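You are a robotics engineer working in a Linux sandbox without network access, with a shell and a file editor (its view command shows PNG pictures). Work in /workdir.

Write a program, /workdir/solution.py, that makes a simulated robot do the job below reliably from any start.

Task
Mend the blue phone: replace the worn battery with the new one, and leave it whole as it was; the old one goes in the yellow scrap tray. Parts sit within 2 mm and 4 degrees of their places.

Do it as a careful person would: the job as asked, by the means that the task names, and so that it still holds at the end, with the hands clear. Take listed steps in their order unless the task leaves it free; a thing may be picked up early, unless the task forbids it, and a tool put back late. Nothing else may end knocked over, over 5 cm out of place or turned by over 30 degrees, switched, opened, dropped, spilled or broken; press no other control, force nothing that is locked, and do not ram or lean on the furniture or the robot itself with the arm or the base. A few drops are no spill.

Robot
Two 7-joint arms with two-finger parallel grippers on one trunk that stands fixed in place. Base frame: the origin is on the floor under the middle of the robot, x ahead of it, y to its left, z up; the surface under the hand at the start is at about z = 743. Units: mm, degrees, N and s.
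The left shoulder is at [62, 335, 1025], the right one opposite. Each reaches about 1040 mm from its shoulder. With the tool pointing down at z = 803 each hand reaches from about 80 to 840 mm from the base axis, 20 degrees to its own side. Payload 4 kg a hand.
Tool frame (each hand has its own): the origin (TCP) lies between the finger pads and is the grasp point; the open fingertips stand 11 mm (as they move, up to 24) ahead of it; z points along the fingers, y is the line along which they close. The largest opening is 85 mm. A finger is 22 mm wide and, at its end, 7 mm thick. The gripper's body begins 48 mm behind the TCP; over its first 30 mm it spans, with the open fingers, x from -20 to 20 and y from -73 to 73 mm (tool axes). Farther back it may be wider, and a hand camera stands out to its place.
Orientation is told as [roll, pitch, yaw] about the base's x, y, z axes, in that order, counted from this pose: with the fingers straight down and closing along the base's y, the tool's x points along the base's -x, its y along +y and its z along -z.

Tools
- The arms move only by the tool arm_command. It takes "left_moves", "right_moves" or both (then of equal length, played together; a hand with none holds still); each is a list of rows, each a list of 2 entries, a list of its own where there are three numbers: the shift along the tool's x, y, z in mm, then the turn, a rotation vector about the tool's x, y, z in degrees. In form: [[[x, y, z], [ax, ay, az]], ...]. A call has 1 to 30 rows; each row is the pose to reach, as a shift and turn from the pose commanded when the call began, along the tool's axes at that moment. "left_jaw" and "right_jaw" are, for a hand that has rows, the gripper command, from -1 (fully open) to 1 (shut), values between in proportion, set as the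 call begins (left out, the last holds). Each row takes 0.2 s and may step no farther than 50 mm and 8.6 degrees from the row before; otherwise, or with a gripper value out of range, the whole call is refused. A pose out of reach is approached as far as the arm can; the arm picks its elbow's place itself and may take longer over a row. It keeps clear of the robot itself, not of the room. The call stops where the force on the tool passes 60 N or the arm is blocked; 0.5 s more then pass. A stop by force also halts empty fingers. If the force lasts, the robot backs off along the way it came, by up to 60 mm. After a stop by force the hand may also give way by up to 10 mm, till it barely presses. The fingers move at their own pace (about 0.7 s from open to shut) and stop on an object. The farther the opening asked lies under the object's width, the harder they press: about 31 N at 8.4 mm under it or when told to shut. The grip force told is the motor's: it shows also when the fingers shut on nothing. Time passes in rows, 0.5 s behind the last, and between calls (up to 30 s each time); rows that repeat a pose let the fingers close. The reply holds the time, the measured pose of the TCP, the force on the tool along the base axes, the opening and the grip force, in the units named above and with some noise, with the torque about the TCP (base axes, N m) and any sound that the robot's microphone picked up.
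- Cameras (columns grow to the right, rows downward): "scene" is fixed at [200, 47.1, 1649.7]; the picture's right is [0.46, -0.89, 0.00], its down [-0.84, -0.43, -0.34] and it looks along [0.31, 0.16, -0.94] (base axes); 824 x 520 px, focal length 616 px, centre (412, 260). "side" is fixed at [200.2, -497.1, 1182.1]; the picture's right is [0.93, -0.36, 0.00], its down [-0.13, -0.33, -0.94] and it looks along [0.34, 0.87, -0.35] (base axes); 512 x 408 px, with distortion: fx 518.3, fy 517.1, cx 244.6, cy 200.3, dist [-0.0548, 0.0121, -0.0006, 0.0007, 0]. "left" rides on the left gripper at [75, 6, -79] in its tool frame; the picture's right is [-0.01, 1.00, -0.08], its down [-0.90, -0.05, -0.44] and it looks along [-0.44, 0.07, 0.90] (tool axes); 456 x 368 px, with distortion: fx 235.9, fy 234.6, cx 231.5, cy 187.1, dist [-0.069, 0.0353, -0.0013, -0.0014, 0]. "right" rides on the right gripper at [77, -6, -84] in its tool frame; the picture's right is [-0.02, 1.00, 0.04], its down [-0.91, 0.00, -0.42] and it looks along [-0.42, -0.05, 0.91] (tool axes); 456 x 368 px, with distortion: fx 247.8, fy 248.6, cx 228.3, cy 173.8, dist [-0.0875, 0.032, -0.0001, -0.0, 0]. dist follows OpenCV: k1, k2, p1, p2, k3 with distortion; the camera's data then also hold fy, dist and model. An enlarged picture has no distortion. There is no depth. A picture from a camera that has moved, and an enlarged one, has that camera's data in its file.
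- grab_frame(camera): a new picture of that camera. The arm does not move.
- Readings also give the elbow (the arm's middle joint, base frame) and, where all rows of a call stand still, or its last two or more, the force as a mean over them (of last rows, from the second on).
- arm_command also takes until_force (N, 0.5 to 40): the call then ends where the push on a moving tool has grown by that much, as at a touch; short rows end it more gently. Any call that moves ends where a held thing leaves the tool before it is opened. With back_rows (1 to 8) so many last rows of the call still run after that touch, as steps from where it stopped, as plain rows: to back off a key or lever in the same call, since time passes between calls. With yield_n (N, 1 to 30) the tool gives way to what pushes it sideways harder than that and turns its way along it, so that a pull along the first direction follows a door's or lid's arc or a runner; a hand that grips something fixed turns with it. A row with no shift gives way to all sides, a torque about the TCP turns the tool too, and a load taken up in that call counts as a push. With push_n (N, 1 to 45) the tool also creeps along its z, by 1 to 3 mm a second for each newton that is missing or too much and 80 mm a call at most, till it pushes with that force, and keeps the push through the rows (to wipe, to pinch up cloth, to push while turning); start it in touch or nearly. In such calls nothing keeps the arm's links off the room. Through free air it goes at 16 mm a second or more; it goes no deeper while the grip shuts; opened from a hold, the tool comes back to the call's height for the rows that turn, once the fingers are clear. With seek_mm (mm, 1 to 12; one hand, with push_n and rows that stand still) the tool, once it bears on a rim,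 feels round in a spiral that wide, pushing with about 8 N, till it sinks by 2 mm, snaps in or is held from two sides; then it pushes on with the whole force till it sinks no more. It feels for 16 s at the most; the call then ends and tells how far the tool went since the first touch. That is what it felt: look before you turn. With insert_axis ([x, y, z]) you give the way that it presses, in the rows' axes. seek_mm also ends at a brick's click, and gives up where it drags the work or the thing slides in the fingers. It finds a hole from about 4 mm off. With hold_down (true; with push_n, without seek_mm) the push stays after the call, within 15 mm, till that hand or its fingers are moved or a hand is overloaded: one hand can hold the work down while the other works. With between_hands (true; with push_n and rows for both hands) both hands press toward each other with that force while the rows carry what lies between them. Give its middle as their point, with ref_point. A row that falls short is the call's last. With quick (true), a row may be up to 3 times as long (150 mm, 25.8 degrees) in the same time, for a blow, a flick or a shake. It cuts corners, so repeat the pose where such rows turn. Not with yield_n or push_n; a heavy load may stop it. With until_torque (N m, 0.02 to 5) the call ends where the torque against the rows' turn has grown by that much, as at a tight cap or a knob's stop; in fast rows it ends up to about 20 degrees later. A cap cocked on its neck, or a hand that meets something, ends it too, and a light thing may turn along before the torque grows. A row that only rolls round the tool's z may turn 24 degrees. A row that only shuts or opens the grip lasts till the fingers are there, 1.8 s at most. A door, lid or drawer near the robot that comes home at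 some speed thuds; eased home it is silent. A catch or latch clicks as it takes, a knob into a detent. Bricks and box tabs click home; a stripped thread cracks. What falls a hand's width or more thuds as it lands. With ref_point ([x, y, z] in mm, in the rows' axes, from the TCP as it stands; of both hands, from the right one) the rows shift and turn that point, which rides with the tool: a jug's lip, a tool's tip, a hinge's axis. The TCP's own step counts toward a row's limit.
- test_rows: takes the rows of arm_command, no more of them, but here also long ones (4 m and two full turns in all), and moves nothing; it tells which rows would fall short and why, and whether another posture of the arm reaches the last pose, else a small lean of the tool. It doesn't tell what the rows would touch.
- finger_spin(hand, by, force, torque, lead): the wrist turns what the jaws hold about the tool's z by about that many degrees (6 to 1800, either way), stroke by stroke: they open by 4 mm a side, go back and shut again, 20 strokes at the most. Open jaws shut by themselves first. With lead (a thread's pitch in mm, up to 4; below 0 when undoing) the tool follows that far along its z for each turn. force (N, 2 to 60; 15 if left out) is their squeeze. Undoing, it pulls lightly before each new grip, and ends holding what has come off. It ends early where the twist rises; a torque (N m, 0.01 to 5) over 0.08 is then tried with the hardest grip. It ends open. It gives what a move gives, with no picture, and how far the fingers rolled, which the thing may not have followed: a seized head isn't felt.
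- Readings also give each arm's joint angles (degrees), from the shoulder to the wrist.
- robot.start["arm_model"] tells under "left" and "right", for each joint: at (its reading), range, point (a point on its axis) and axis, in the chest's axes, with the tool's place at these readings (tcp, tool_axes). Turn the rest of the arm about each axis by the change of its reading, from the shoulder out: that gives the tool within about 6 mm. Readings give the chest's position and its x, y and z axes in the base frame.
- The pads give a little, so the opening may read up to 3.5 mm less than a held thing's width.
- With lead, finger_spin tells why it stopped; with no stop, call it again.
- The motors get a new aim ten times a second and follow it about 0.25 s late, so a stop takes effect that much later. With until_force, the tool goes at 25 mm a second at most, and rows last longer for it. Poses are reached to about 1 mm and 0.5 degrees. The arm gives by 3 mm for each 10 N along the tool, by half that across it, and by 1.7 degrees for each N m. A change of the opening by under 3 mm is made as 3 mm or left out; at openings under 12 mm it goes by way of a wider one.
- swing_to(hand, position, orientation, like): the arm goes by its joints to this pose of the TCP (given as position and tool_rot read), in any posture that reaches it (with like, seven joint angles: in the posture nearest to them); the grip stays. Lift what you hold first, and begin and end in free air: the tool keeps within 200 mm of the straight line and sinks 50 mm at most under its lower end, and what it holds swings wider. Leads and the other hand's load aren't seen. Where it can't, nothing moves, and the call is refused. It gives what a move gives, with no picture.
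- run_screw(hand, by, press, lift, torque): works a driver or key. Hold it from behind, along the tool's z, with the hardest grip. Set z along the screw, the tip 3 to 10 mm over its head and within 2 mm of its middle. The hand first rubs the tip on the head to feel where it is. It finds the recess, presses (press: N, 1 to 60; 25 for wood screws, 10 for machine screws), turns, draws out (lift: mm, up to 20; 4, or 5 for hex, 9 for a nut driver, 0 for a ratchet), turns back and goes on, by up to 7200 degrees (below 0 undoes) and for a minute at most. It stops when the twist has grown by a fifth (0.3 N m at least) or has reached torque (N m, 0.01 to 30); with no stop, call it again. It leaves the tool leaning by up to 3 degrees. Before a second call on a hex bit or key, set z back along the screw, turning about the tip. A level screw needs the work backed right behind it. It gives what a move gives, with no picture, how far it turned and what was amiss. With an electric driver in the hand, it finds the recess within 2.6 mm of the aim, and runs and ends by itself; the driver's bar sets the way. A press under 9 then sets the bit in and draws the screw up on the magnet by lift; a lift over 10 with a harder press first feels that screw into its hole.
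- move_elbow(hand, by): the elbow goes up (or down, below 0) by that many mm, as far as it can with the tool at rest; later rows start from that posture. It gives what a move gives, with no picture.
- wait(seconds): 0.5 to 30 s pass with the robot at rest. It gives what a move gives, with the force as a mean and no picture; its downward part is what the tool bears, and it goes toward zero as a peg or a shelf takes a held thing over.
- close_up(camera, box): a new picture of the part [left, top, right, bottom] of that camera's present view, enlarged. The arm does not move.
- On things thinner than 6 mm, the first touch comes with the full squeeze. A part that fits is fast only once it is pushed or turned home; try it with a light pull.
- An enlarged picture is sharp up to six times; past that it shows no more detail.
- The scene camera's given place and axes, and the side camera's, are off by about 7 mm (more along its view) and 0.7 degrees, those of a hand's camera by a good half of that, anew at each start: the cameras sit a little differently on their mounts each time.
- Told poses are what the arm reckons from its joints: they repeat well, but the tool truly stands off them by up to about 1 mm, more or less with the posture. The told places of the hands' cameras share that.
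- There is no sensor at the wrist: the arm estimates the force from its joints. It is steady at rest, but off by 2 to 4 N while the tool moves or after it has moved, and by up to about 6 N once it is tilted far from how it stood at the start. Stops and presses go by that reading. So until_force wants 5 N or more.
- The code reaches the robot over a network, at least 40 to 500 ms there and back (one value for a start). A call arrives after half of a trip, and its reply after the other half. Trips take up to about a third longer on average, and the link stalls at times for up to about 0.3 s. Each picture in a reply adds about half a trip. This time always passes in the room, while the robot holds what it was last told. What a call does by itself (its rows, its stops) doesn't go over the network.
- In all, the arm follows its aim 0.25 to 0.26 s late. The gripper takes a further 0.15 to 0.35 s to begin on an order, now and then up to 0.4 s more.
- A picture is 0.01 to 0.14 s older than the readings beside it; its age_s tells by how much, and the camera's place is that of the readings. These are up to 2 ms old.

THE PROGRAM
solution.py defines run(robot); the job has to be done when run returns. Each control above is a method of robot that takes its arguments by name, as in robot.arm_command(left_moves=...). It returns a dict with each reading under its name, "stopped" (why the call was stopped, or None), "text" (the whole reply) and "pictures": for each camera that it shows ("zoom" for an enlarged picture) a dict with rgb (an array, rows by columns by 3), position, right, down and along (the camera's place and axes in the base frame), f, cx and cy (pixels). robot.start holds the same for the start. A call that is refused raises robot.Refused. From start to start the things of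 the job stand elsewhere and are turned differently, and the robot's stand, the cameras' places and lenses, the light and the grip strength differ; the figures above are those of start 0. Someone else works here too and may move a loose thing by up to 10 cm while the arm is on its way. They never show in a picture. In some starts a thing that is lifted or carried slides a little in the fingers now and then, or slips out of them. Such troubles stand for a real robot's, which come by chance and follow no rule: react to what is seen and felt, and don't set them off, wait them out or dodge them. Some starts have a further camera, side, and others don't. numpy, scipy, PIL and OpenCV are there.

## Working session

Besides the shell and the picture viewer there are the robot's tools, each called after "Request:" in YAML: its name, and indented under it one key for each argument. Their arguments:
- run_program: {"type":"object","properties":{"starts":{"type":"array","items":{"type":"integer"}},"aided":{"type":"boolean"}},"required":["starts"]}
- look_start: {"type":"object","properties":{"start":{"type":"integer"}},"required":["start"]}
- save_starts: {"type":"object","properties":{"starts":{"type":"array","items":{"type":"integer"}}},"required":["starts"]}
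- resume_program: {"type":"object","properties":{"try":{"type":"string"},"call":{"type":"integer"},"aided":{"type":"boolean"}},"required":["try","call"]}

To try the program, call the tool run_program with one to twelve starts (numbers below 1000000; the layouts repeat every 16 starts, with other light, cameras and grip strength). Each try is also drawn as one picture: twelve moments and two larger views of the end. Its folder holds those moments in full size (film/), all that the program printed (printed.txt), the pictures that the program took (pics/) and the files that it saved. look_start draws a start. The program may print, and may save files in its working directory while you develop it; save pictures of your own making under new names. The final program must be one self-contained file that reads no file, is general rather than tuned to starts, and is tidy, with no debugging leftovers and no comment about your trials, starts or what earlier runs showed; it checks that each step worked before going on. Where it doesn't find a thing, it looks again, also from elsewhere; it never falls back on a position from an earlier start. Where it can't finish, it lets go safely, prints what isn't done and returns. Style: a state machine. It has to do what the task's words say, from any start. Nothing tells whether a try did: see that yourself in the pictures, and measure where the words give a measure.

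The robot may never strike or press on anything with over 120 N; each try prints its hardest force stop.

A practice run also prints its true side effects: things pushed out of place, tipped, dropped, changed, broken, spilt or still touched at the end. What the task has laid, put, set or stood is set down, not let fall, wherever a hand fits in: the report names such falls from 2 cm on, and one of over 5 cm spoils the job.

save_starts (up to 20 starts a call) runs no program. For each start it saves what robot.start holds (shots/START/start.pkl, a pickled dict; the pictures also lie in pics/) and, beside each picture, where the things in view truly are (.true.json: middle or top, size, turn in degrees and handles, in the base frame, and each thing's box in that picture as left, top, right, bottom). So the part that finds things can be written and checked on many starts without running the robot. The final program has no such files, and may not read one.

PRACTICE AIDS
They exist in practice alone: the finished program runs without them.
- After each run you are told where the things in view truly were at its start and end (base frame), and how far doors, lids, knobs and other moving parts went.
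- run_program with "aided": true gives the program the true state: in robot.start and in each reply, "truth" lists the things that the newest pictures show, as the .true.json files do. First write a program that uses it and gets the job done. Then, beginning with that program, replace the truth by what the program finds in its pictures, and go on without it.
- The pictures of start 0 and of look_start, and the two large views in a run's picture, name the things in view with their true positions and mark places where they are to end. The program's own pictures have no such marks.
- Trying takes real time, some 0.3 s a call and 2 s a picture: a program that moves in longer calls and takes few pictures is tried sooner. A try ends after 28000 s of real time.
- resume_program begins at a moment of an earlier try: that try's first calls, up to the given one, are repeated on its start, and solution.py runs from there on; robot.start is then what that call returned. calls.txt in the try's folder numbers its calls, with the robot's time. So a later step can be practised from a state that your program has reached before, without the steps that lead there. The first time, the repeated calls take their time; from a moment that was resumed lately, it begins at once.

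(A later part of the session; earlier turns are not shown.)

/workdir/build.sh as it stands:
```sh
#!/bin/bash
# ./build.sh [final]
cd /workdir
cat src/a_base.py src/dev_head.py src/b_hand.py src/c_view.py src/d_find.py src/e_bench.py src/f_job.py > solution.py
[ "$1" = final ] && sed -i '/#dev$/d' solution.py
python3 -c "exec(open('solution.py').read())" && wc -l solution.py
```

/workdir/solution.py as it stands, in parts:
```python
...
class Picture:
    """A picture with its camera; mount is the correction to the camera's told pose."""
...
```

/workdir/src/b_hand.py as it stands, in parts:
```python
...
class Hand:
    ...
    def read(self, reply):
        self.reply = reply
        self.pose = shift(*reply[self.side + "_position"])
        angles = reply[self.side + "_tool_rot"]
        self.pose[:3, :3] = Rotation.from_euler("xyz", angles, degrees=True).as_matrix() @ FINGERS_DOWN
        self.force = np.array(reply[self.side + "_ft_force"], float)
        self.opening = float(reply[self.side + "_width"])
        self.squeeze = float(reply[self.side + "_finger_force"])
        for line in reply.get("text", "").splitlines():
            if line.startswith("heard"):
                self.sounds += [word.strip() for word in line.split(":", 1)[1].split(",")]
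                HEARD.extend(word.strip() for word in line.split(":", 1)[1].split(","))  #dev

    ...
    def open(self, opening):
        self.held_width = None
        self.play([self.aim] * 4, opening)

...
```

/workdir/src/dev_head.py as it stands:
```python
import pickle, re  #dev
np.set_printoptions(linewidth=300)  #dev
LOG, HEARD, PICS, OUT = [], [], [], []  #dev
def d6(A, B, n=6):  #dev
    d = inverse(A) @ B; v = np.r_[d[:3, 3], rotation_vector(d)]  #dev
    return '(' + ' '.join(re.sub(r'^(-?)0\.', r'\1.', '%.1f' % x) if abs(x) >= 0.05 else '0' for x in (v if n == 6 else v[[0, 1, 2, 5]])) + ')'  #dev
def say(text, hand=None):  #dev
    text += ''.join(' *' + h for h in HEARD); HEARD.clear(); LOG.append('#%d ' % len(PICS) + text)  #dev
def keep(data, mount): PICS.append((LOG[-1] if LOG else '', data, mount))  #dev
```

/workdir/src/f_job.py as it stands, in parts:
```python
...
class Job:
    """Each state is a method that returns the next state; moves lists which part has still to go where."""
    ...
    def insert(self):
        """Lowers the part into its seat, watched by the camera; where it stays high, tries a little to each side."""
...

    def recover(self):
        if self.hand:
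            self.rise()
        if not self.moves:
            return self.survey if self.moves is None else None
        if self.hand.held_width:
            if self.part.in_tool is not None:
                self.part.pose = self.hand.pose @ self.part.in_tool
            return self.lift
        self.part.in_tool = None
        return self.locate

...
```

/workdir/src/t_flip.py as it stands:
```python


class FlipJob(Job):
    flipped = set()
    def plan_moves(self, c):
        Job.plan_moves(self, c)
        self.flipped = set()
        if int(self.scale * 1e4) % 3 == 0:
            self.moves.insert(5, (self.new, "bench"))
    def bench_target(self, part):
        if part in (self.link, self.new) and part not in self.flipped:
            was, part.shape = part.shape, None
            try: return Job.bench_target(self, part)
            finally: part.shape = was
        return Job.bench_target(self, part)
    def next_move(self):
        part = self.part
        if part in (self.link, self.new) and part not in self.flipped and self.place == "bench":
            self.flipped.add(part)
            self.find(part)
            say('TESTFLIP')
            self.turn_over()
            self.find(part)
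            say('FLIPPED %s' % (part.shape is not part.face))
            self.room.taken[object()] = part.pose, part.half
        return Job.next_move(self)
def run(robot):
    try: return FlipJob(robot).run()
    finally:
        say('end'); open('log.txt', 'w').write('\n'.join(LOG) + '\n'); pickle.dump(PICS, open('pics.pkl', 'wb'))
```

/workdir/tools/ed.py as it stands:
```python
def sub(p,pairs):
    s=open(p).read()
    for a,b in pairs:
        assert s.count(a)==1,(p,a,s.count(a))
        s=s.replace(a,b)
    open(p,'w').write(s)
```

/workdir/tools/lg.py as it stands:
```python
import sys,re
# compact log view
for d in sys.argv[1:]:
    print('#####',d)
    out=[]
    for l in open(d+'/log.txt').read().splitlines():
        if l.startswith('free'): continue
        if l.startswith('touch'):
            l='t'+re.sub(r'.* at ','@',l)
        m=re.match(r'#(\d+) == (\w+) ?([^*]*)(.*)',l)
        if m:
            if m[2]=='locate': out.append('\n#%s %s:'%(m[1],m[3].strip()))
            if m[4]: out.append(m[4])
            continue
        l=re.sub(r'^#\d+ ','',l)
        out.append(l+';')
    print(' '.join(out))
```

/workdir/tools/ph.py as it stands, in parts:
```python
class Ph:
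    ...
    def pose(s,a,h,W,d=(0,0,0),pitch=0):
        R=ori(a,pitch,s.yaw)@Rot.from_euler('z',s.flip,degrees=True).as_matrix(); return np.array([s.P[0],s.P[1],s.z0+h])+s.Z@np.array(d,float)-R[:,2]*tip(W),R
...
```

```bash
cd /workdir && python3 tools/lg.py runs/046_start1 runs/046_start11 | cut -c1-700
```

```text
##### runs/046_start1
t@-0.6 F5; cal s0.949 left (594.5 164.1 781.6 2.6) mount (1.0 -4.0 -8.1 .1 .5 -.4) res [0.14 0.14 0.11 0.1 ] grip 54; 
#6 back cover>bench: seat (-.2 0 -.1 0 0 0); grip 0.7 65N; roll 5 F14 *pop *pop; grip 0.4 64N *snap; held (-.5 .1 1.4 .3 -.1 -.5); rest 1.00 (-.2 .3 .2 .2); t@5.6 F8; released (.2 .4 -.5 -.1 -.3 0); 
#11 inner frame>bench: seat (.1 -.3 0 0 0 .2); grip 0.2 64N; roll 5 F8; roll 7 F12 *pop; held (-.4 -.4 -.1 -1.6 -.4 -.2); rest 1.00 (-.3 .2 .1 0); t@5.8 F5; released (.2 .5 -.4 .1 .1 0); 
#16 flex link>bench: seat (-.3 .6 -.2 0 0 0); t@0.3 F5; grip 0.4 64N; lever F4 *pop; held (-.8 -.6 -.2 -1.1 -.1 -.5); rest 1.00 (.2 .9 .1 0); t@0.3 F5; released (.2 -.2 -1.2 -.1 0 0); TESTFLIP; t@1.2 F6; grip 0.4 20N; t@4.6 F6; laid F[ 0. -1.  1.] 13.7; search None; search 1.00 (-167.4 -244.2 -30.5 0 0 33.8); FLIPPED True; 
#25 worn battery>tray: tray (-1.0 1.0 0 180.0) [49. 59.]; seat (.2 .3 0 0 0 0); t@0.2 F7; grip 0.4 64N; lever F7; held (-1.2 0 -.2 -.1 -.1 -.2); rest 1.00 (-.1 .3 .1 .1); yellow 1.00 0.00; t@0.6 F6; released (-.4 0 -1.7 0 .2 -.1); 
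#32 worn battery>tray: tray (1.0 2.0 0 0) [49. 58.]; in tray (.4 -1.5 8.4 0 0 -179.9); 
#34 battery bay>stays: seat (0 .1 .1 0 0 .1); 
#35 new battery>seat: grip 0.9 25N; held (-.6 -.2 -.4 -.2 .1 0); t@-0.2 F8; insert (.1 -.4 .2 -.1 0 .3); press F20 (.1 0 0 0); opened 2.0 0N; released (-.1 .8 .2 .1 -.1 0); sits (-.3 .3 .2 0 0 .4); t@0.1 F8; press F52 (0 .1 -.2 0); sits (.3 .3 0 0 0 .4); 
#42 flex link>seat: t@-0.1 F7; grip 0.4 17N; held (-1.3 -.2 1.3 -.2 .6 -1.1); t@-1.1 F7; released (0 -.3 -.4 -.3 -.1 -.2); 
#46 flex link>seat: t@1.1 F6; grip 0.4 19N; t@4.0 F9; laid F[ 1. -3.  4.] 13.7; 
#47 flex link>seat: t@-0.4 F36; grip 0.4 19N; held (-8.3 .2 .1 .2 -.1 -2.3); TROUBLE the arm was stopped in row 3 (left hand): the force on the tool passed its limit at 60 N (the readings are from after the stop); the commanded pose is now the measured one; held (-8.8 .2 .3 2.1 1.0 2.1); t@6.0 F9; released (-.1 -1.4 -3.0 28.0 -.3 1.1); 
#54 flex link>seat: t@2.8 F9; TROUBLE the fingers find no room beside the flex link; 
#55 flex link>seat: t@4.2 F6; TROUBLE the fingers find no room beside the flex link; 
#56 flex link>seat: t@0.7 F10; drag (-25.0 .7 0 0) F[ 7.  0. 11.]; 
#57 flex link>seat: t@4.0 F7; TROUBLE the fingers find no room beside the flex link; 
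#59 flex link>seat: t@3.8 F8; TROUBLE the fingers find no room beside the flex link; 
#60 flex link>seat: t@-0.3 F7; drag (-21.9 12.1 0 0) F[ 7. -4. 10.]; 
#61 flex link>seat: t@2.7 F8; TROUBLE the fingers find no room beside the flex link; 
#63 flex link>seat: t@-2.0 F7; grip 0.4 18N; held (86.2 -3.4 -2.2 0 .9 178.0); t@7.6 F13; released (.3 4.8 -8.0 .3 -.1 -.2); 
#67 flex link>seat: t@-0.1 F6; grip 0.4 18N; held (-1.0 -.4 .5 -.2 .3 -.9); t@-0.2 F4; insert (-.5 .3 1.5 .4 -2.3 -.2); opened 2.0 0N; released (0 .2 -.3 -.5 2.3 -.9); sits (-.2 -.1 1.2 0 0 -1.1); t@-1.3 F16; press F53 (-.2 .1 -.4 0) *snap; sits (-.1 .2 -.2 0 0 -1.1); 
#74 inner frame>seat: grip 0.7 18N; held (1.2 -.4 .7 -.4 .2 -.1); t@0.9 F8; insert (-.5 .1 .9 .1 0 -.1); press F20 (.8 -.2 -.2 0); opened 2.0 0N; released (.4 -.1 .3 -.2 0 .1); sits (-.3 .2 1.2 0 0 0); t@-0.3 F19; press F28 (-.7 .1 -1.2 0) *snap; press F51 (-.2 .1 -.3 0); sits (-.1 0 0 0 0 0); 
#81 back cover>seat: grip 0.4 19N; held (2.4 -.2 -.1 .3 0 .1); t@6.6 F11; insert (-2.2 1.5 6.5 .1 0 0); t@0.4 F12; insert (-.3 0 .6 .1 -.6 .1); press F16 (.4 .2 -1.2 0) *snap; opened 2.3 0N; released (.3 .3 -.8 -.1 .6 0); sits (-.1 .1 -.4 0 0 .1); t@0.2 F21; press F53 (-.2 0 -.3 0); sits (-.1 .2 -.2 0 0 .1); end;
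##### runs/046_start11
t@0.8 F4; cal s1.021 right (713.4 -130.2 774.6 -7.6) mount (.7 -1.6 2.8 .3 .1 -.5) res [0.16 0.18 0.15 0.14] grip 86; 
#6 back cover>bench: seat (0 .1 0 0 0 0); grip 0.9 97N; roll 5 F8 *pop; grip 0.5 97N; held (-.4 -.3 .2 0 .1 -.3); rest 1.00 (-.2 -.1 .5 -.2); t@-0.4 F3; released (.4 .1 -.2 .1 .1 0); 
#11 inner frame>bench: seat (.4 -.3 0 0 0 -.2); grip 0.6 97N; roll 5 F3; roll 7 F3; roll 9 F2; roll 11 F0; *pop held (.2 -.4 -.5 -1.2 -1.3 0); rest 1.00 (-.3 .3 .2 0); t@-0.2 F7; released (-.2 .3 -.5 .1 -.1 .1); 
#16 flex link>bench: seat (-.2 .2 -.2 0 0 0); t@0.2 F4; grip 0.1 97N; lever F1 *pop; held (-.5 -.2 -.6 0 .6 -.5); rest 1.00 (.1 .6 0 0); t@-0.5 F4; released (-.4 .2 -.2 -.4 .2 -.1); TESTFLIP; t@0.7 F4; grip 0.1 23N; t@3.2 F-0; laid F[-2.  0.  0.] 14.4; search None; search 1.00 (-181.5 170.7 -34.8 -1.7 0 -99.7); TROUBLE the arm was stopped in row 15 (right hand): the force on the tool passed its limit at 74 N (the readings are from after the stop); the commanded pose is now the measured one; 
#24 flex link>bench: t@-0.2 F5; grip 0.1 25N; held (1.0 -.1 .6 -.5 -.4 -.8); t@-0.4 F2; released (-.1 .1 -.7 -.1 -.1 -.1); 
#28 worn battery>tray: tray (3.0 2.0 0 0) [45. 56.]; seat (0 .1 .2 0 0 0); t@-0.0 F6; grip 0.7 90N; lever F5; held (-.4 -.4 -.5 0 -.1 -.4); rest 1.00 (-.1 .6 .2 0); yellow 1.00 0.00; t@0.5 F5; released (-.6 .1 -.4 .1 .1 0); 
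#35 worn battery>tray: tray (0 0 0 180.0) [46. 56.]; in tray (.4 .8 8.6 0 0 0); 
#37 battery bay>stays: seat (-.1 .2 0 0 0 0); 
#38 new battery>seat: grip 0.7 28N; held (-.2 -.4 -.2 -.2 .8 -.1); t@0.4 F5; insert (.1 -.2 .4 0 0 -.2); press F21 (.2 .1 -.4 0); opened 2.0 0N; released (.4 .2 -.2 0 0 .2); sits (.2 -.1 .1 0 0 0); t@0.3 F3; press F50 (.3 .1 -.4 0); sits (1.0 .1 -.3 0 0 0); 
#45 flex link>seat: t@1.1 F5; grip 0.1 28N; t@5.0 F-1; laid F[-2.  0. -0.] 14.4; 
#46 flex link>seat: search None; search 1.00 (-188.4 179.0 -33.0 -.6 -1.8 -90.6); TROUBLE the arm was stopped in row 14 (right hand): the force on the tool passed its limit at 82 N (the readings are from after the stop); the commanded pose is now the measured one; 
#48 flex link>seat: t@-0.0 F5; grip 0.1 28N; held (1.6 0 1.5 .2 -.1 0); t@-0.6 F5; released (-.2 .4 -2.1 .1 0 .1); 
#52 flex link>seat: t@1.2 F5; grip 0.1 28N; t@4.7 F-0; laid F[-0. -1.  0.] 14.4; 
#53 flex link>seat: search 0.90 (-191.7 160.6 -29.9 .1 -2.4 -80.0); TROUBLE the arm was stopped in row 11 (right hand): the force on the tool passed its limit at 99 N (the readings are from after the stop); the commanded pose is now the measured one; 
#55 flex link>seat: t@-0.5 F5; grip -2.7 0N; lost z766 w11.6 None; TROUBLE the part is not between the fingers; 
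#57 flex link>seat: t@-0.7 F5; grip 0.1 26N; held (-.4 .3 -.3 .7 .2 -.5); t@1.0 F5; insert (0 .5 1.5 -.5 -.5 .2); opened 2.0 0N; released (.3 .1 -1.2 .5 0 1.6); sits (-.4 .1 1.0 0 0 1.8); t@-0.0 F4; press F6 (-.2 -.1 -1.2 0) *snap; press F51 (0 .2 -.4 0); sits (.1 0 -.2 0 0 1.0); 
#65 inner frame>seat: grip 0.6 27N; held (-.5 -.1 .4 -.1 .3 .3); t@0.9 F6; insert (-.2 0 1.0 -.1 0 .2); press F21 (.6 .1 -.2 -.1); opened 2.0 0N; released (.1 .2 .3 .1 0 .1); sits (-.2 -.1 1.3 0 0 .3); t@-0.2 F5; press F36 (-.2 -.3 -1.7 -.1) *snap; press F50 (-.1 0 -.6 -.1); sits (.2 0 0 0 0 .7); 
#72 back cover>seat: grip 0.5 28N; held (.3 -.3 1.2 .1 0 .1); t@0.6 F3; insert (-.2 .3 .8 0 .1 -.2); press F20 (.5 0 .1 0); opened 2.0 0N; released (-.5 -.4 .1 0 -.1 0); sits (-.5 -.1 1.1 0 0 .5); t@0.1 F4; press F39 (.1 .1 -1.8 .1) *snap; press F51 (-1.3 -1.6 -.8 0); sits (.1 0 -.2 0 0 .6); end;
```

View /workdir/runs/046_start1/film.png

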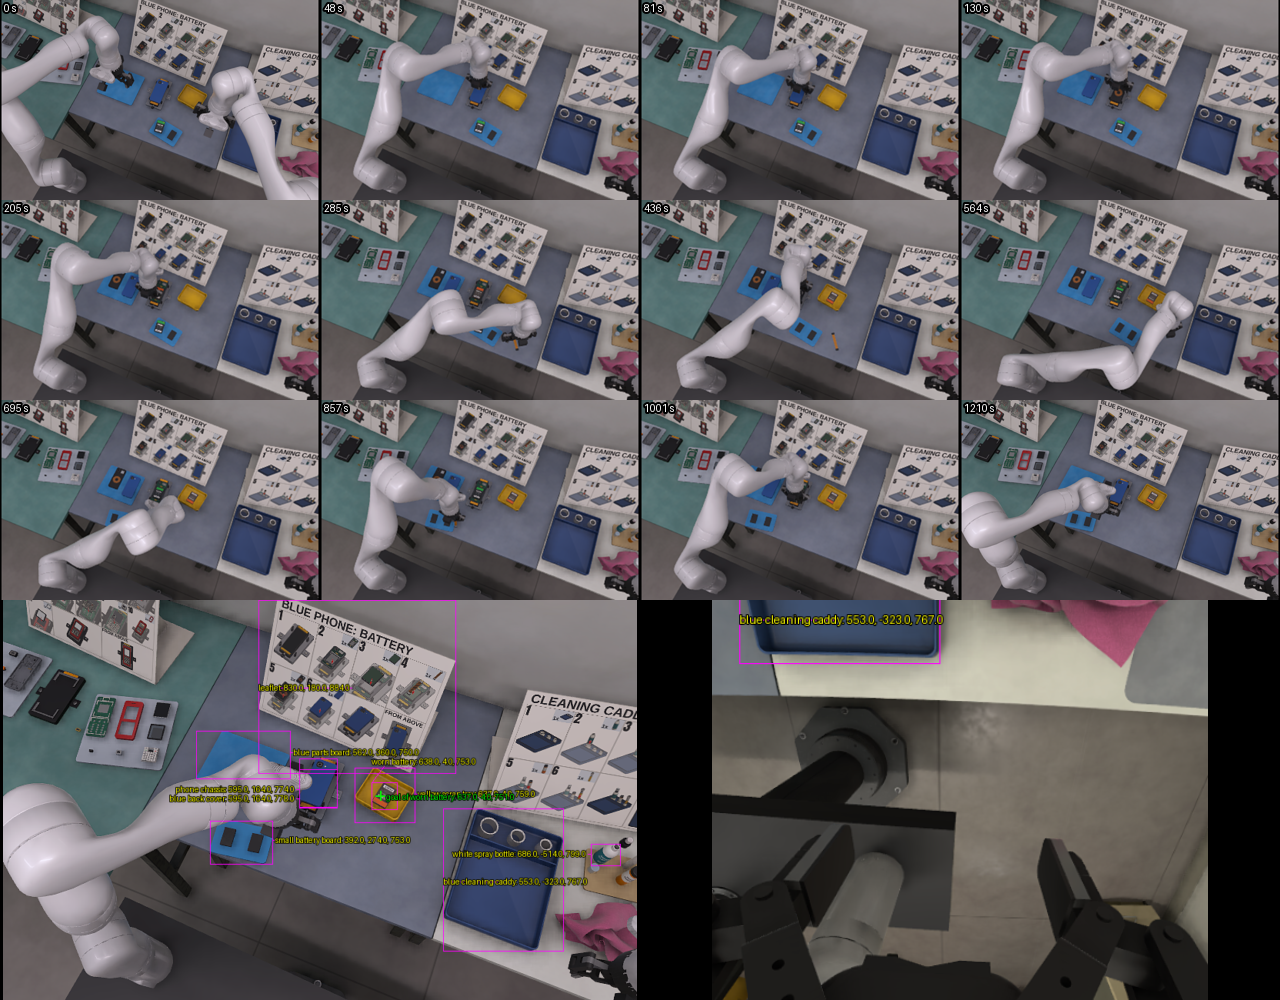

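```bash
cd /workdir && ls runs/046_start11 runs/046_start11/film; grep -n -i "stop" runs/046_start11/calls.txt | head; sed -n 1,8p runs/046_start11/calls.txt | cut -c1-300; python3 tools/lg.py runs/046_start13 runs/046_start2 | cut -c1-330 | grep -v "^#6 \|^#11 " | head -60
```

```text
runs/046_start11:
calls.txt
film
film.png
log.txt
pics
pics.pkl
printed.txt
solution.py

runs/046_start11/film:
00_0s.png
01_50s.png
02_96s.png
03_136s.png
04_210s.png
05_325s.png
06_502s.png
07_651s.png
08_805s.png
09_942s.png
10_1162s.png
11_1423s.png
1 6.4 s swing_to
2 15.8 s swing_to
3 16.2 s grab_frame
4 20.2 s wait
5 20.5 s grab_frame
6 21.8 s arm_command
7 22.1 s test_rows
8 26.5 s arm_command
##### runs/046_start13
t@-1.2 F4; cal s1.015 left (638.2 52.7 786.1 1.3) mount (-2.7 1.0 7.5 .1 -.1 0) res [0.17 0.13 0.09 0.11] grip 20; 
#17 flex link>bench: seat (-.1 0 .2 0 0 0); t@-0.0 F7; grip 0.2 31N; lever F3 *pop; held (-.8 -.4 -.3 -1.3 1.1 -.1); rest 1.00 (.9 .2 .3 0); t@0.4 F7; released (.5 0 -.2 .2 0 -.1); TESTFLIP; t@0.6 F4; grip 0.2 17N; t@0.6 F6; laid F[-0. -0.  1.] 14.4; search None; search 1.00 (-173.2 -14.3 -30.7 -2.7 6.2 62.0); FLIPPED True; 
#26 worn battery>tray: tray (0 2.0 0 180.0) [46. 60.]; seat (.4 -.1 .4 0 0 0); t@-0.1 F4; grip 0.2 28N; lever F5; held (-.3 -.5 -.7 0 -.4 .2); rest 1.00 (.2 .2 .2 .1); yellow 1.00 0.00; t@1.0 F4; released (-.9 -.1 -5.4 .1 10.0 .4); 
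#33 worn battery>tray: tray (2.0 2.0 0 180.0) [46. 60.]; in tray (2.5 1.9 9.4 0 0 .3); 
#35 battery bay>stays: seat (0 0 .4 0 0 0); 
#36 new battery>bench: grip 0.2 17N; held (.6 -.1 -.1 .1 .3 -.1); t@0.8 F9; released (-.5 -.3 -.1 -.1 .1 .1); TESTFLIP; t@-0.7 F5; grip 0.2 16N; t@10.9 F8; laid F[ 2. -1.  6.] 40.8; search 1.00 (-122.0 72.5 -28.7 .4 -1.8 -40.6); search None; search 1.00 (-121.9 73.9 -31.5 -3.3 -1.1 -40.2); FLIPPED False; 
#46 new battery>seat: search 1.00 (-122.7 72.8 -31.1 0 0 -40.4); search 0.72 (-261.9 -24.2 -6.7 8.8 26.2 -7.9); search 1.00 (-121.7 73.4 -30.0 -1.0 -1.7 -40.2); search None; search 1.00 (-123.8 72.1 -29.8 1.1 -.9 -41.0); search None; search 1.00 (-113.3 66.2 -24.2 0 0 -40.8); grip 0.2 17N; held (-.6 -.1 0 .3 0 -.2); t@0.8 F6; in
#63 flex link>seat: t@-1.0 F6; grip 0.2 17N; held (1.2 -.1 -.5 0 .5 0); t@0.4 F6; released (.1 0 -.1 .3 .1 0); 
#67 flex link>seat: t@0.6 F5; grip 0.2 16N; t@1.7 F1; laid F[-1.  0.  1.] 14.4; 
#68 flex link>seat: search None; search 1.00 (-216.5 -174.9 -32.5 -.7 2.9 92.2); t@-0.7 F6; grip 0.2 17N; held (.8 .1 -.5 -.1 .3 -1.2); t@0.8 F6; released (-.3 .2 -.6 .1 0 .3); 
#74 flex link>seat: t@1.0 F3; grip 0.2 19N; t@1.5 F2; laid F[-0.  0. -1.] 14.4; 
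#75 flex link>seat: search None; search 1.00 (-212.9 -182.3 -32.6 1.7 -1.2 89.2); TROUBLE the arm was stopped in row 15 (left hand): the force on the tool passed its limit at 76 N (the readings are from after the stop); the commanded pose is now the measured one; 
#77 flex link>seat: t@-0.8 F7; grip 0.2 17N; held (1.5 -.3 .8 -.7 .1 0); t@0.3 F6; released (-.2 .5 -1.7 0 .5 .1); 
#81 flex link>seat: t@0.9 F6; grip 0.2 17N; t@4.7 F1; laid F[-0. -0.  1.] 14.4; 
#82 flex link>seat: search None; search 1.00 (-214.6 -174.0 -33.4 0 -2.3 89.2); TROUBLE the arm was stopped in row 15 (left hand): the force on the tool passed its limit at 76 N (the readings are from after the stop); the commanded pose is now the measured one; 
#84 flex link>seat: t@-1.1 F8; grip 0.2 18N; held (1.2 -.5 -.1 -1.2 .5 -.4); t@0.4 F6; released (-.3 -.4 -1.1 -.4 0 -.4); 
#88 flex link>seat: t@0.8 F5; grip 0.2 18N; t@6.6 F1; laid F[-0.  1. -1.] 14.4; 
#89 flex link>seat: search None; search 1.00 (-211.8 -174.1 -33.3 1.2 -1.1 87.4); TROUBLE the arm was stopped in row 14 (left hand): the force on the tool passed its limit at 89 N (the readings are from after the stop); the commanded pose is now the measured one; 
#91 flex link>seat: t@-0.6 F5; grip 0.2 18N; held (1.6 -.4 .5 -.7 .4 .1); t@0.3 F6; released (.2 .1 -1.8 -.2 0 -.3); 
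#95 flex link>seat: t@0.8 F7; grip 0.2 18N; t@4.1 F2; laid F[ 0.  0. -1.] 14.4; 
#96 flex link>seat: search None; search 1.00 (-211.2 -176.3 -32.0 2.1 -.7 86.7); TROUBLE the arm was stopped in row 14 (left hand): the force on the tool passed its limit at 87 N (the readings are from after the stop); the commanded pose is now the measured one; 
#98 flex link>seat: t@-0.3 F7; grip 0.2 17N; held (.6 .1 -.4 .1 .3 -.2); t@0.6 F6; released (-.1 -.4 -.1 0 -.1 0); 
#102 flex link>seat: t@1.0 F6; grip 0.2 17N; t@3.5 F1; laid F[0. 1. 0.] 14.4; 
#103 flex link>seat: search None; search 0.92 (-212.7 -178.6 -30.8 -1.3 .4 87.7); TROUBLE the arm was stopped in row 14 (left hand): the force on the tool passed its limit at 78 N (the readings are from after the stop); the commanded pose is now the measured one; 
#105 flex link>seat: t@-0.6 F5; grip 0.2 18N; held (.9 -.2 0 .1 .4 -.1); t@0.1 F5; released (-.2 -.1 -.3 0 -.1 .1); 
#109 flex link>seat: t@0.7 F7; grip 0.2 18N; t@4.0 F4; laid F[-0.  0.  1.] 14.4; 
#110 flex link>seat: search None; search 1.00 (-211.5 -181.1 -33.3 1.8 -.7 90.1); TROUBLE the arm was stopped in row 15 (left hand): the force on the tool passed its limit at 94 N (the readings are from after the stop); the commanded pose is now the measured one; 
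#112 flex link>seat: t@-0.8 F6; grip -0.5 18N; lost z807 w11.2 stop at z807; TROUBLE the part is not between the fingers; 
#113 flex link>seat: search 1.00 (-211.8 -171.9 -29.6 -3.1 8.0 61.4); t@-1.0 F6; grip 0.2 16N; held (93.9 -.3 -.8 -.3 -.7 -179.9); t@0.2 F8; released (.2 .1 .6 -.1 .1 -.7); 
#119 flex link>seat: t@-0.8 F5; grip 0.2 17N; held (-2.2 -.2 .3 -.1 4.9 1.2); t@0.6 F4; insert (.5 0 1.8 .3 -1.9 .5); opened 2.0 0N; released (.1 -.8 -2.1 -.3 1.7 -.6); sits (-.2 -.2 1.6 0 0 -.2); t@-0.7 F5; press F9 (.2 -.2 -.8 .1) *snap; press F51 (0 .1 -.9 0); sits (.1 -.2 .3 0 0 -.2); 
#126 inner frame>seat: grip -0.2 17N; held (.5 -.1 -.1 .1 -.1 -.1); t@1.5 F4; insert (-.2 -.6 1.5 0 -.1 -.2); press F20 (.5 0 -.2 0); opened 2.4 0N; released (0 .3 0 -.1 .1 -.3); sits (-.2 -.1 1.6 0 0 -.5); t@-0.5 F7; press F41 (-.3 0 -1.6 0) *snap; press F52 (0 .4 -.5 0); sits (0 -.4 .3 0 0 -.1); 
#133 back cover>seat: grip 0.2 17N; held (-.3 -.1 -.5 0 .1 .4); t@6.7 F5; insert (.4 -.3 3.7 0 .1 -.1); t@6.8 F5; insert (.8 0 6.3 -.3 .5 .3); t@1.2 F6; insert (-.1 -.3 1.2 0 -.1 -.1); press F18 (.1 .1 -1.0 0) *snap; opened 1.9 0N; released (.1 .4 -1.0 0 .1 0); sits (0 -.2 .2 0 0 -.2); t@-0.1 F5; press F52 (0 -.1 -.9 0); sits (-
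##### runs/046_start2
t@-1.7 F6; cal s1.002 left (569.5 108.8 772.2 -.4) mount (-3.5 -4.1 5.6 .2 .1 .3) res [0.12 0.17 0.21 0.11] grip 61; 
#16 flex link>bench: seat (-.2 0 .2 0 0 0); t@0.1 F5; grip -0.0 71N; lever F3 *pop; held (-.1 -1.1 -.9 -1.3 1.0 -.4); rest 0.84 (.5 1.9 -.1 .1); t@0.8 F9; released (0 .5 -.7 -.1 .2 -.5); TESTFLIP; t@1.1 F5; grip -0.0 20N; t@-2.4 F11; laid F[ 0. -2.  4.] 14.0; search None; search 1.00 (-174.1 11.7 -34.3 0 0 40.2); FLIPPED True; 
#25 worn battery>tray: tray (3.0 -1.0 0 180.0) [45. 61.]; seat (.3 -.1 .1 0 0 0); t@0.2 F6; grip 0.3 66N; lever F6; held (-.7 -.6 -.5 0 -.1 0); rest 1.00 (0 .1 -.1 0); yellow 1.00 0.00; t@0.4 F5; released (-.2 .1 -.3 0 .1 0); 
#32 worn battery>tray: tray (4.0 2.0 0 180.0) [46. 60.]; in tray (3.8 2.0 8.7 0 0 -179.8); 
#34 battery bay>stays: seat (0 .1 .1 0 0 0); 
#35 new battery>bench: grip 0.3 20N; held (1.0 -.1 1.1 .5 .1 .1); t@0.2 F4; released (0 0 .1 .1 0 .1); TESTFLIP; t@-0.3 F7; grip 0.3 20N; t@15.0 F2; laid F[1. 0. 2.] 40.4; search 1.00 (-113.8 101.1 -31.5 0 0 25.3); FLIPPED False; 
#43 new battery>seat: t@2.5 F10; TROUBLE the fingers find no room beside the new battery; 
#44 new battery>seat: t@2.9 F15; TROUBLE the fingers find no room beside the new battery; 
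#45 new battery>seat: t@0.4 F38; drag (-27.0 32.2 0 0) F[ 0. -2.  4.]; 
#46 new battery>seat: grip 0.3 20N; held (9.5 -.7 8.8 -.3 -35.0 .3); t@0.7 F6; insert (.3 0 .6 .1 -.1 .1); press F21 (0 -.1 -.4 .3); opened 2.0 0N; released (-.1 -.1 -.3 -.1 .1 .1); sits (0 -.4 .2 0 0 .3); t@-0.0 F6; press F51 (0 -.1 -.2 0); sits (-.1 0 .1 0 0 .3); 
#54 flex link>seat: t@-0.4 F8; grip -0.0 22N; held (1.7 -.7 -.3 .2 0 .3); t@-0.2 F8; released (-.3 0 .2 -.1 -.1 .1); 
#58 flex link>seat: t@1.2 F7; grip -0.0 26N; t@-0.2 F9; laid F[ 1. -3.  2.] 14.0; 
#59 flex link>seat: t@-0.3 F7; grip 0.4 20N; held (.7 -.8 -.2 -.2 0 1.5); t@0.2 F9; insert (0 -.4 1.8 -.1 -1.7 .5); opened 2.4 0N; released (0 .4 -.5 -.1 1.5 -1.0); sits (-.5 .1 1.3 0 0 -.5); t@-0.2 F6; press F18 (-.3 0 -1.2 -.1) *snap; press F53 (0 -.1 -.6 -.1); sits (-.3 0 .1 0 0 -.5); 
#67 inner frame>seat: grip -0.3 18N; held (-.3 -.7 .3 .1 -.5 -.1); t@1.3 F5; insert (-.5 -.3 1.1 .1 -.2 .1); press F16 (-.1 .5 -1.1 0) *snap; opened 2.4 0N; released (.3 .1 -1.0 -.1 .2 0); sits (0 .1 .3 0 0 .1); t@-0.5 F7; press F52 (.1 -.1 -.3 0); sits (-.2 .1 .2 0 0 .2); 
#75 back cover>seat: grip -0.3 18N; held (.5 -.8 .2 0 .2 0); t@1.4 F7; insert (.3 -.4 1.5 -.1 -.2 0); press F22 (.3 -.1 -.1 0); opened 2.8 0N; released (-.2 .1 0 .1 .2 0); sits (-.2 0 1.5 0 0 .1); t@-0.5 F8; press F43 (-.5 .1 -1.7 0) *snap; press F50 (-.1 0 -.5 0); sits (-.3 .1 .1 0 0 .1); end;
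```

View /workdir/runs/046_start11/film.png

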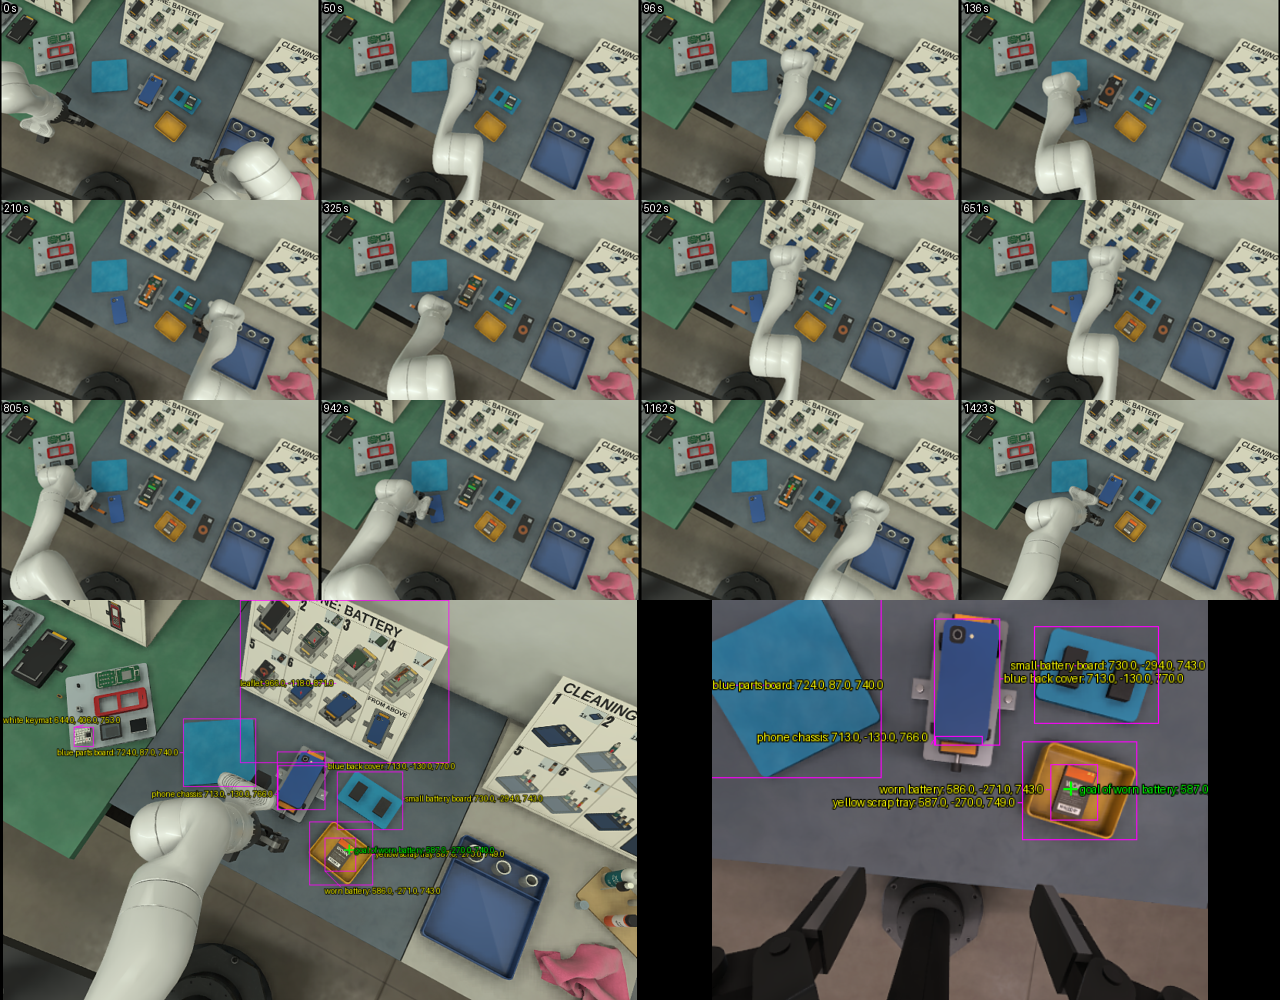

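```bash
cd /workdir && python3 - <<'E'
import sys; sys.path.insert(0,'tools')
from ed import sub
sub('src/b_hand.py',[
('''        for line in reply.get("text", "").splitlines():
''','''        TRACE.append('%s L%d p%s r%s e%s j%s F%s w%.0f %s' % (self.side[0], len(LOG), self.pose[:3, 3].round(), np.round(angles), np.round(reply[self.side + '_elbow']), np.round(reply[self.side + '_joint angles']), self.force.round(), self.opening, reply.get('stopped') or ''))  #dev
        if 'short' in reply.get('text', ''): TRACE.append(' '.join(l for l in reply['text'].splitlines() if 'short' in l))  #dev
        for line in reply.get("text", "").splitlines():
''')])
sub('src/dev_head.py',[('LOG, HEARD, PICS, OUT = [], [], [], []  #dev\n','''LOG, HEARD, PICS, TRACE = [], [], [], []  #dev
def dump(): say('end'); open('log.txt', 'w').write('\\n'.join(LOG) + '\\n'); open('trace.txt', 'w').write('\\n'.join(TRACE) + '\\n'); pickle.dump(PICS, open('pics.pkl', 'wb'))  #dev
''')])
old="say('end'); open('log.txt', 'w').write('\\n'.join(LOG) + '\\n'); pickle.dump(PICS, open('pics.pkl', 'wb'))"
sub('src/f_job.py',[(old,'dump()')])
sub('src/t_flip.py',[(old,'dump()'),('''    def next_move(self):
''','''    def recover(self):
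        if 'limit' in LOG[-2]:
            for c in ('scene', 'side', self.hand.side):
                if c in self.robot.start['pictures']: Picture(self.robot.grab_frame(camera=c)['pictures'][c])
            return None
        return Job.recover(self)
    def next_move(self):
''')])
E
./build.sh && cat src/t_flip.py >> solution.py
```

```text
1411 solution.py
```

Request:
run_program:
  starts: [1,11,13]
  aided: true

```text
start 1: the program ran to its end; ended at 781 s after 760 calls; force stops 0; side effects: none; picture: runs/047_start1/film.png
truly, at the start (base frame, mm): new battery middle [435.0, 90.0, 762.0], turned -83.0 degrees; phone chassis middle [595.0, 164.0, 774.0], turned -88.0 degrees; blue back cover middle [595.0, 164.0, 778.0], turned -88.0 degrees; scrap top [637.0, 5.0, 750.0], turned -98.0 degrees; blue parts board middle [562.0, 360.0, 750.0], turned -89.0 degrees; small battery board middle [426.0, 56.0, 753.0], turned -99.0 degrees; yellow scrap tray middle [637.0, 5.0, 759.0], turned -98.0 degrees; blue cleaning caddy middle [553.0, -323.0, 767.0], turned -88.0 degrees; white keymat middle [501.0, 590.0, 763.0], turned -73.0 degrees; leaflet middle [830.0, 180.0, 884.0], turned -92.0 degrees; clear screen lens middle [565.0, 609.0, 761.0], turned -73.0 degrees
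truly, at the end (base frame, mm): new battery middle [586.0, 164.0, 776.0], turned -88.0 degrees; phone chassis middle [595.0, 164.0, 774.0], turned -88.0 degrees; amber flex link middle [585.0, 164.0, 777.0], turned -87.0 degrees; blue back cover middle [595.0, 164.0, 778.0], turned -87.0 degrees; worn battery middle [635.0, 6.0, 753.0], turned -98.0 degrees; scrap top [636.0, 7.0, 751.0], turned -99.0 degrees; small battery board middle [426.0, 56.0, 753.0], turned -99.0 degrees; blue parts board middle [562.0, 360.0, 750.0], turned -89.0 degrees; yellow scrap tray middle [636.0, 7.0, 759.0], turned -99.0 degrees; blue cleaning caddy middle [553.0, -323.0, 767.0], turned -88.0 degrees; leaflet middle [830.0, 180.0, 884.0], turned -92.0 degrees; white spray bottle middle [686.0, -514.0, 799.0], turned -81.0 degrees
next_move: the part is not between the fingers
The battery is replaced, the phone is closed and the worn battery lies in the tray.

start 11: the program ran to its end; ended at 374 s after 277 calls; force stops 1, the hardest at 75 N; side effects: the hand isn't clear of bs cover; picture: runs/047_start11/film.png
truly, at the start (base frame, mm): new battery middle [723.0, -322.0, 753.0], turned 81.0 degrees; phone chassis middle [713.0, -130.0, 766.0], turned -98.0 degrees; blue back cover middle [713.0, -130.0, 770.0], turned -98.0 degrees; scrap top [587.0, -270.0, 740.0], turned 71.0 degrees; blue parts board middle [724.0, 87.0, 740.0], turned -66.0 degrees; yellow scrap tray middle [587.0, -270.0, 749.0], turned 71.0 degrees; blue cleaning caddy middle [586.0, -602.0, 756.0], turned -98.0 degrees; small display middle [716.0, 294.0, 751.0], turned -147.0 degrees; clear screen lens middle [680.0, 350.0, 751.0], turned -147.0 degrees; small battery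 board middle [730.0, -295.0, 743.0], turned 75.0 degrees
truly, at the end (base frame, mm): new battery middle [723.0, -322.0, 753.0], turned 81.0 degrees; phone chassis middle [713.0, -130.0, 766.0], turned -98.0 degrees; amber flex link middle [552.0, 74.0, 739.0], turned 172.0 degrees; black inner frame middle [683.0, -422.0, 740.0], turned -107.0 degrees; blue back cover middle [584.0, -6.0, 741.0], turned -59.0 degrees; worn battery middle [703.0, -128.0, 768.0], turned -98.0 degrees; scrap top [587.0, -270.0, 740.0], turned 71.0 degrees; blue parts board middle [724.0, 87.0, 740.0], turned -66.0 degrees; yellow scrap tray middle [587.0, -270.0, 749.0], turned 71.0 degrees; small battery board middle [730.0, -295.0, 743.0], turned 75.0 degrees; small display middle [716.0, 294.0, 751.0], turned -147.0 degrees; clear screen lens middle [680.0, 350.0, 751.0], turned -147.0 degrees; white keymat middle [644.0, 406.0, 753.0], turned -147.0 degrees; leaflet middle [966.0, -118.0, 871.0], turned -99.0 degrees
looking for the flex link
next_move: the arm was stopped in row 14 (right hand): the force on the tool passed its limit at 75 N (the readings are from after the stop); the commanded pose is now the measured one

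start 13: the program ran to its end; ended at 602 s after 546 calls; force stops 1, the hardest at 74 N; side effects: none; picture: runs/047_start13/film.png
truly, at the start (base frame, mm): new battery middle [525.0, -65.0, 765.0], turned 118.0 degrees; phone chassis middle [638.0, 53.0, 779.0], turned -89.0 degrees; blue back cover middle [638.0, 53.0, 782.0], turned -89.0 degrees; scrap top [661.0, -100.0, 753.0], turned -88.0 degrees; blue parts board middle [604.0, 258.0, 752.0], turned -114.0 degrees; small battery board middle [536.0, -97.0, 756.0], turned -79.0 degrees; yellow scrap tray middle [661.0, -100.0, 762.0], turned -88.0 degrees; blue cleaning caddy middle [597.0, -460.0, 769.0], turned -65.0 degrees; white keymat middle [609.0, 500.0, 765.0], turned -37.0 degrees; silver arrow pad middle [546.0, 543.0, 765.0], turned -37.0 degrees; clear screen lens middle [648.0, 550.0, 763.0], turned -37.0 degrees
truly, at the end (base frame, mm): new battery middle [628.0, 52.0, 780.0], turned -89.0 degrees; phone chassis middle [638.0, 53.0, 779.0], turned -89.0 degrees; amber flex link middle [428.0, -133.0, 752.0], turned 3.0 degrees; black inner frame middle [634.0, 307.0, 759.0], turned -109.0 degrees; blue back cover middle [594.0, 225.0, 760.0], turned -109.0 degrees; worn battery middle [663.0, -98.0, 756.0], turned -89.0 degrees; scrap top [661.0, -100.0, 753.0], turned -88.0 degrees; small battery board middle [536.0, -97.0, 756.0], turned -79.0 degrees; yellow scrap tray middle [661.0, -100.0, 762.0], turned -88.0 degrees; blue parts board middle [604.0, 258.0, 752.0], turned -114.0 degrees; blue cleaning caddy middle [597.0, -460.0, 769.0], turned -65.0 degrees
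looking for the flex link
looking for the flex link
locate: the arm was stopped in row 15 (left hand): the force on the tool passed its limit at 74 N (the readings are from after the stop); the commanded pose is now the measured one
```

```bash
cd /workdir && for r in 047_start11 047_start13; do echo $r; tail -n 22 runs/$r/trace.txt | sed 's/\. / /g; s/\.\]/]/g; s/  */ /g' | cut -c1-260; done; python3 tools/lg.py runs/047_start1 | sed -n 5,7p | cut -c1-500; cat tools/pp.py
```

```text
047_start11
r L50 p[551 68 828] r[ 0 24 82] e[ 352 -33 1081] j[ 46 82 27 3 -11 115 -139] F[ 0 -0 0] w14 
r L50 p[551 69 825] r[ 0 24 82] e[ 354 -34 1077] j[ 46 82 23 2 -8 115 -139] F[-1 -0 -1] w14 
r L50 p[552 70 825] r[ 0 24 82] e[ 353 -33 1080] j[ 46 82 24 2 -8 114 -139] F[-2 -0 1] w14 
right hand out of reach, approached as far as the arm can: row 1 (row 1: joint 4 at its end (1 is at the shoulder); short by 4.0 mm and 2.0 degrees)
r L50 p[551 70 824] r[ 0 24 82] e[ 353 -33 1077] j[ 46 82 24 2 -8 115 -139] F[-1 -0 1] w14 
r L50 p[551 72 823] r[-0 24 82] e[ 353 -32 1076] j[ 46 83 25 2 -9 115 -139] F[-1 -0 1] w14 
r L50 p[551 71 824] r[-0 24 82] e[ 353 -33 1076] j[ 46 83 25 1 -9 115 -139] F[-1 -0 0] w14 
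r L51 p[550 72 824] r[-0 24 82] e[ 353 -32 1076] j[ 46 83 25 1 -9 115 -139] F[-2 -0 1] w14 
right hand out of reach, approached as far as the arm can: row 1 (row 1: joint 4 at its end (1 is at the shoulder); short by 3.0 mm and 0.0 degrees)
r L52 p[551 72 824] r[-0 24 82] e[ 353 -32 1076] j[ 46 83 25 1 -9 115 -139] F[-2 -0 1] w30 
r L52 p[541 21 854] r[-0 24 82] e[ 306 -35 1197] j[ 51 66 26 38 -7 96 -133] F[-2 2 -1] w30 
r L52 p[541 21 854] r[-0 24 82] e[ 307 -35 1196] j[ 51 66 26 38 -7 96 -133] F[-2 2 -1] w30 
r L52 p[544 27 792] r[ -5 -70 85] e[ 423 -543 1013] j[-29 92 -66 104 -40 3 -39] F[ 3 0 -2] w85 
r L52 p[550 49 783] r[ -4 -66 84] e[ 439 -513 1030] j[-24 90 -65 102 -42 0 -41] F[ 3 -8 13] w85 
r L52 p[550 49 783] r[ -5 -66 84] e[ 439 -513 1030] j[-24 90 -65 102 -42 0 -41] F[ 3 -8 13] w85 
r L52 p[546 42 788] r[ -5 -68 85] e[ 432 -526 1018] j[-27 92 -66 103 -40 2 -40] F[5 5 6] w85 
r L52 p[543 28 791] r[ -5 -70 84] e[ 423 -543 1013] j[-29 92 -66 104 -40 3 -39] F[ 2 -1 -3] w85 
r L52 p[475 -75 858] r[-61 9 157] e[ 363 -591 1155] j[-39 73 -65 136 0 -28 0] F[ 3 0 -4] w85 
r L52 p[475 -75 858] r[-61 9 157] e[ 363 -591 1155] j[-39 73 -65 136 0 -28 0] F[ 3 0 -4] w85 
r L52 p[475 -75 858] r[-61 9 157] e[ 363 -591 1155] j[-39 73 -65 136 0 -28 0] F[ 3 1 -4] w85 
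r L53 p[475 -75 858] r[-61 9 157] e[ 363 -591 1155] j[-39 73 -65 136 0 -28 0] F[ 3 0 -4] w85 
r L53 p[534 -30 756] r[-14 -50 97] e[ 424 -499 1152] j[-24 73 -51 107 -43 4 -40] F[3 0 5] w85 stopped in row 14 (right hand): the force on the tool passed its limit at 75 N (the readings are from after the stop); the commanded pose is now the measured one
047_start13
l L106 p[ 434 -140 839] r[ 0 30 -88] e[ 268 -28 1099] j[ 61 80 25 9 -7 117 -144] F[-0 0 1] w14 
left hand out of reach, approached as far as the arm can: row 2 (row 2: joint 6 at its end (1 is at the shoulder); short by 5.0 mm and 3.0 degrees)
l L106 p[ 434 -139 838] r[ -1 30 -90] e[ 274 -26 1092] j[ 60 80 25 7 -8 118 -143] F[-1 -0 2] w14 
l L106 p[ 433 -140 836] r[ -1 29 -90] e[ 271 -27 1097] j[ 60 80 24 9 -8 117 -143] F[1 1 2] w14 
l L106 p[ 434 -140 836] r[ -1 29 -90] e[ 272 -27 1097] j[ 60 80 24 9 -8 117 -143] F[1 0 2] w14 
l L106 p[ 433 -140 835] r[ -2 29 -90] e[ 277 -25 1089] j[ 59 81 24 6 -8 119 -142] F[-0 0 -0] w14 
l L106 p[ 432 -141 834] r[ -2 29 -90] e[ 272 -26 1099] j[ 60 80 24 10 -8 116 -143] F[-1 -1 0] w14 
l L107 p[ 432 -143 835] r[ -2 29 -90] e[ 276 -25 1088] j[ 60 81 24 6 -8 119 -143] F[-1 0 1] w14 
left hand out of reach, approached as far as the arm can: row 2 (row 2: joint 6 at its end (1 is at the shoulder); short by 6.0 mm and 0.0 degrees)
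l L108 p[ 432 -143 835] r[ -2 29 -90] e[ 276 -25 1088] j[ 60 81 24 6 -8 119 -143] F[-2 -0 1] w30 
l L108 p[429 -94 870] r[ -2 29 -90] e[ 236 -10 1200] j[ 64 65 25 38 -5 102 -138] F[ 0 -0 1] w30 
l L109 p[429 -94 870] r[ -2 29 -90] e[ 236 -10 1200] j[ 64 65 25 38 -5 102 -138] F[ 0 -0 1] w30 
l L109 p[431 -96 808] r[ 4 -59 -91] e[ 456 451 1099] j[-16 81 -66 115 -29 -11 -62] F[ 0 -1 -2] w85 
l L109 p[ 431 -120 791] r[ 3 -59 -91] e[ 466 429 1077] j[-12 84 -66 113 -28 -13 -62] F[ 1 -1 -2] w85 
l L109 p[ 431 -120 791] r[ 3 -59 -91] e[ 466 429 1077] j[-12 84 -66 113 -28 -13 -62] F[ 1 -1 -2] w85 
l L109 p[ 431 -108 800] r[ 3 -59 -91] e[ 461 440 1089] j[-14 82 -66 114 -29 -12 -62] F[ 1 -2 -2] w85 
l L109 p[430 -97 808] r[ 4 -59 -91] e[ 456 451 1099] j[-16 81 -66 116 -29 -11 -62] F[ 2 0 -1] w85 
l L109 p[376 8 886] r[ 55 10 -166] e[ 369 446 1286] j[-19 52 -58 144 4 -36 -23] F[ 2 -1 1] w85 
l L109 p[376 8 885] r[ 55 10 -166] e[ 369 446 1286] j[-19 52 -58 144 4 -36 -24] F[ 2 -0 1] w85 
l L109 p[376 8 886] r[ 55 10 -166] e[ 369 446 1286] j[-19 52 -58 144 4 -36 -24] F[ 2 -0 1] w85 
l L111 p[376 8 886] r[ 55 10 -166] e[ 369 446 1286] j[-19 52 -58 144 4 -36 -24] F[ 2 -1 1] w85 
l L111 p[430 -41 762] r[ 5 -49 -95] e[ 445 446 1149] j[-16 74 -56 116 -33 -7 -59] F[ 2 -1 2] w85 stopped in row 15 (left hand): the force on the tool passed its limit at 74 N (the readings are from after the stop); the commanded pose is now the measured one
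#16 flex link>bench: seat (-.1 .5 0 0 0 .1); t@-0.1 F8; grip 0.4 64N; lever F6 *pop; held (-.8 -.3 -.6 -1.2 .3 -.5); rest 1.00 (0 1.0 .1 .1); t@-0.1 F8; released (.1 1.5 -.2 0 .2 .4); TESTFLIP; t@1.0 F5; grip 0.4 20N; lost z824 w10.4 stop at z824; TROUBLE the part is not between the fingers; 
#22 flex link>bench: t@-0.6 F7; grip 0.4 24N; held (.3 -.1 -.4 -.1 -.1 -.8); t@0.9 F10; released (.1 .9 -.9 .1 -.2 -.5); 
#26 worn battery>tray: tray (1.0 1.0 0 180.0) [49. 59.]; seat (.1 .3 0 0 0 .1); t@-0.2 F6; grip 0.4 60N; lever F6; held (-.7 -.1 -.6 -.1 -.1 -.3); rest 1.00 (-.1 .4 .1 .2); yellow 1.00 0.00; t@0.1 F7; released (0 .6 .2 .1 0 0); 
# show program pictures: pp.py out.png run:idx run:idx ...
import sys,pickle,cv2,numpy as np
ims=[]
cache={}
for a in sys.argv[2:]:
    r,i=a.split(':')
    if r not in cache: cache[r]=pickle.load(open(f'/workdir/runs/{r}/pics.pkl','rb'))
    for k in i.split(','):
        t,d,m=cache[r][int(k)-1]
        im=np.asarray(d['rgb'],np.uint8); f=min(520/im.shape[1],460/im.shape[0]); im=cv2.resize(im,None,fx=f,fy=f)
        c=np.zeros((460,520,3),np.uint8); c[:im.shape[0],:im.shape[1]]=im
        cv2.putText(c,f'{r} #{k}',(4,14),0,0.5,(255,255,0),1); ims.append(c)
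n=min(3,len(ims)); ims+=[ims[0]*0]*(-len(ims)%n)
cv2.imwrite(sys.argv[1],np.vstack([np.hstack(ims[i:i+n]) for i in range(0,len(ims),n)])[...,::-1])
```

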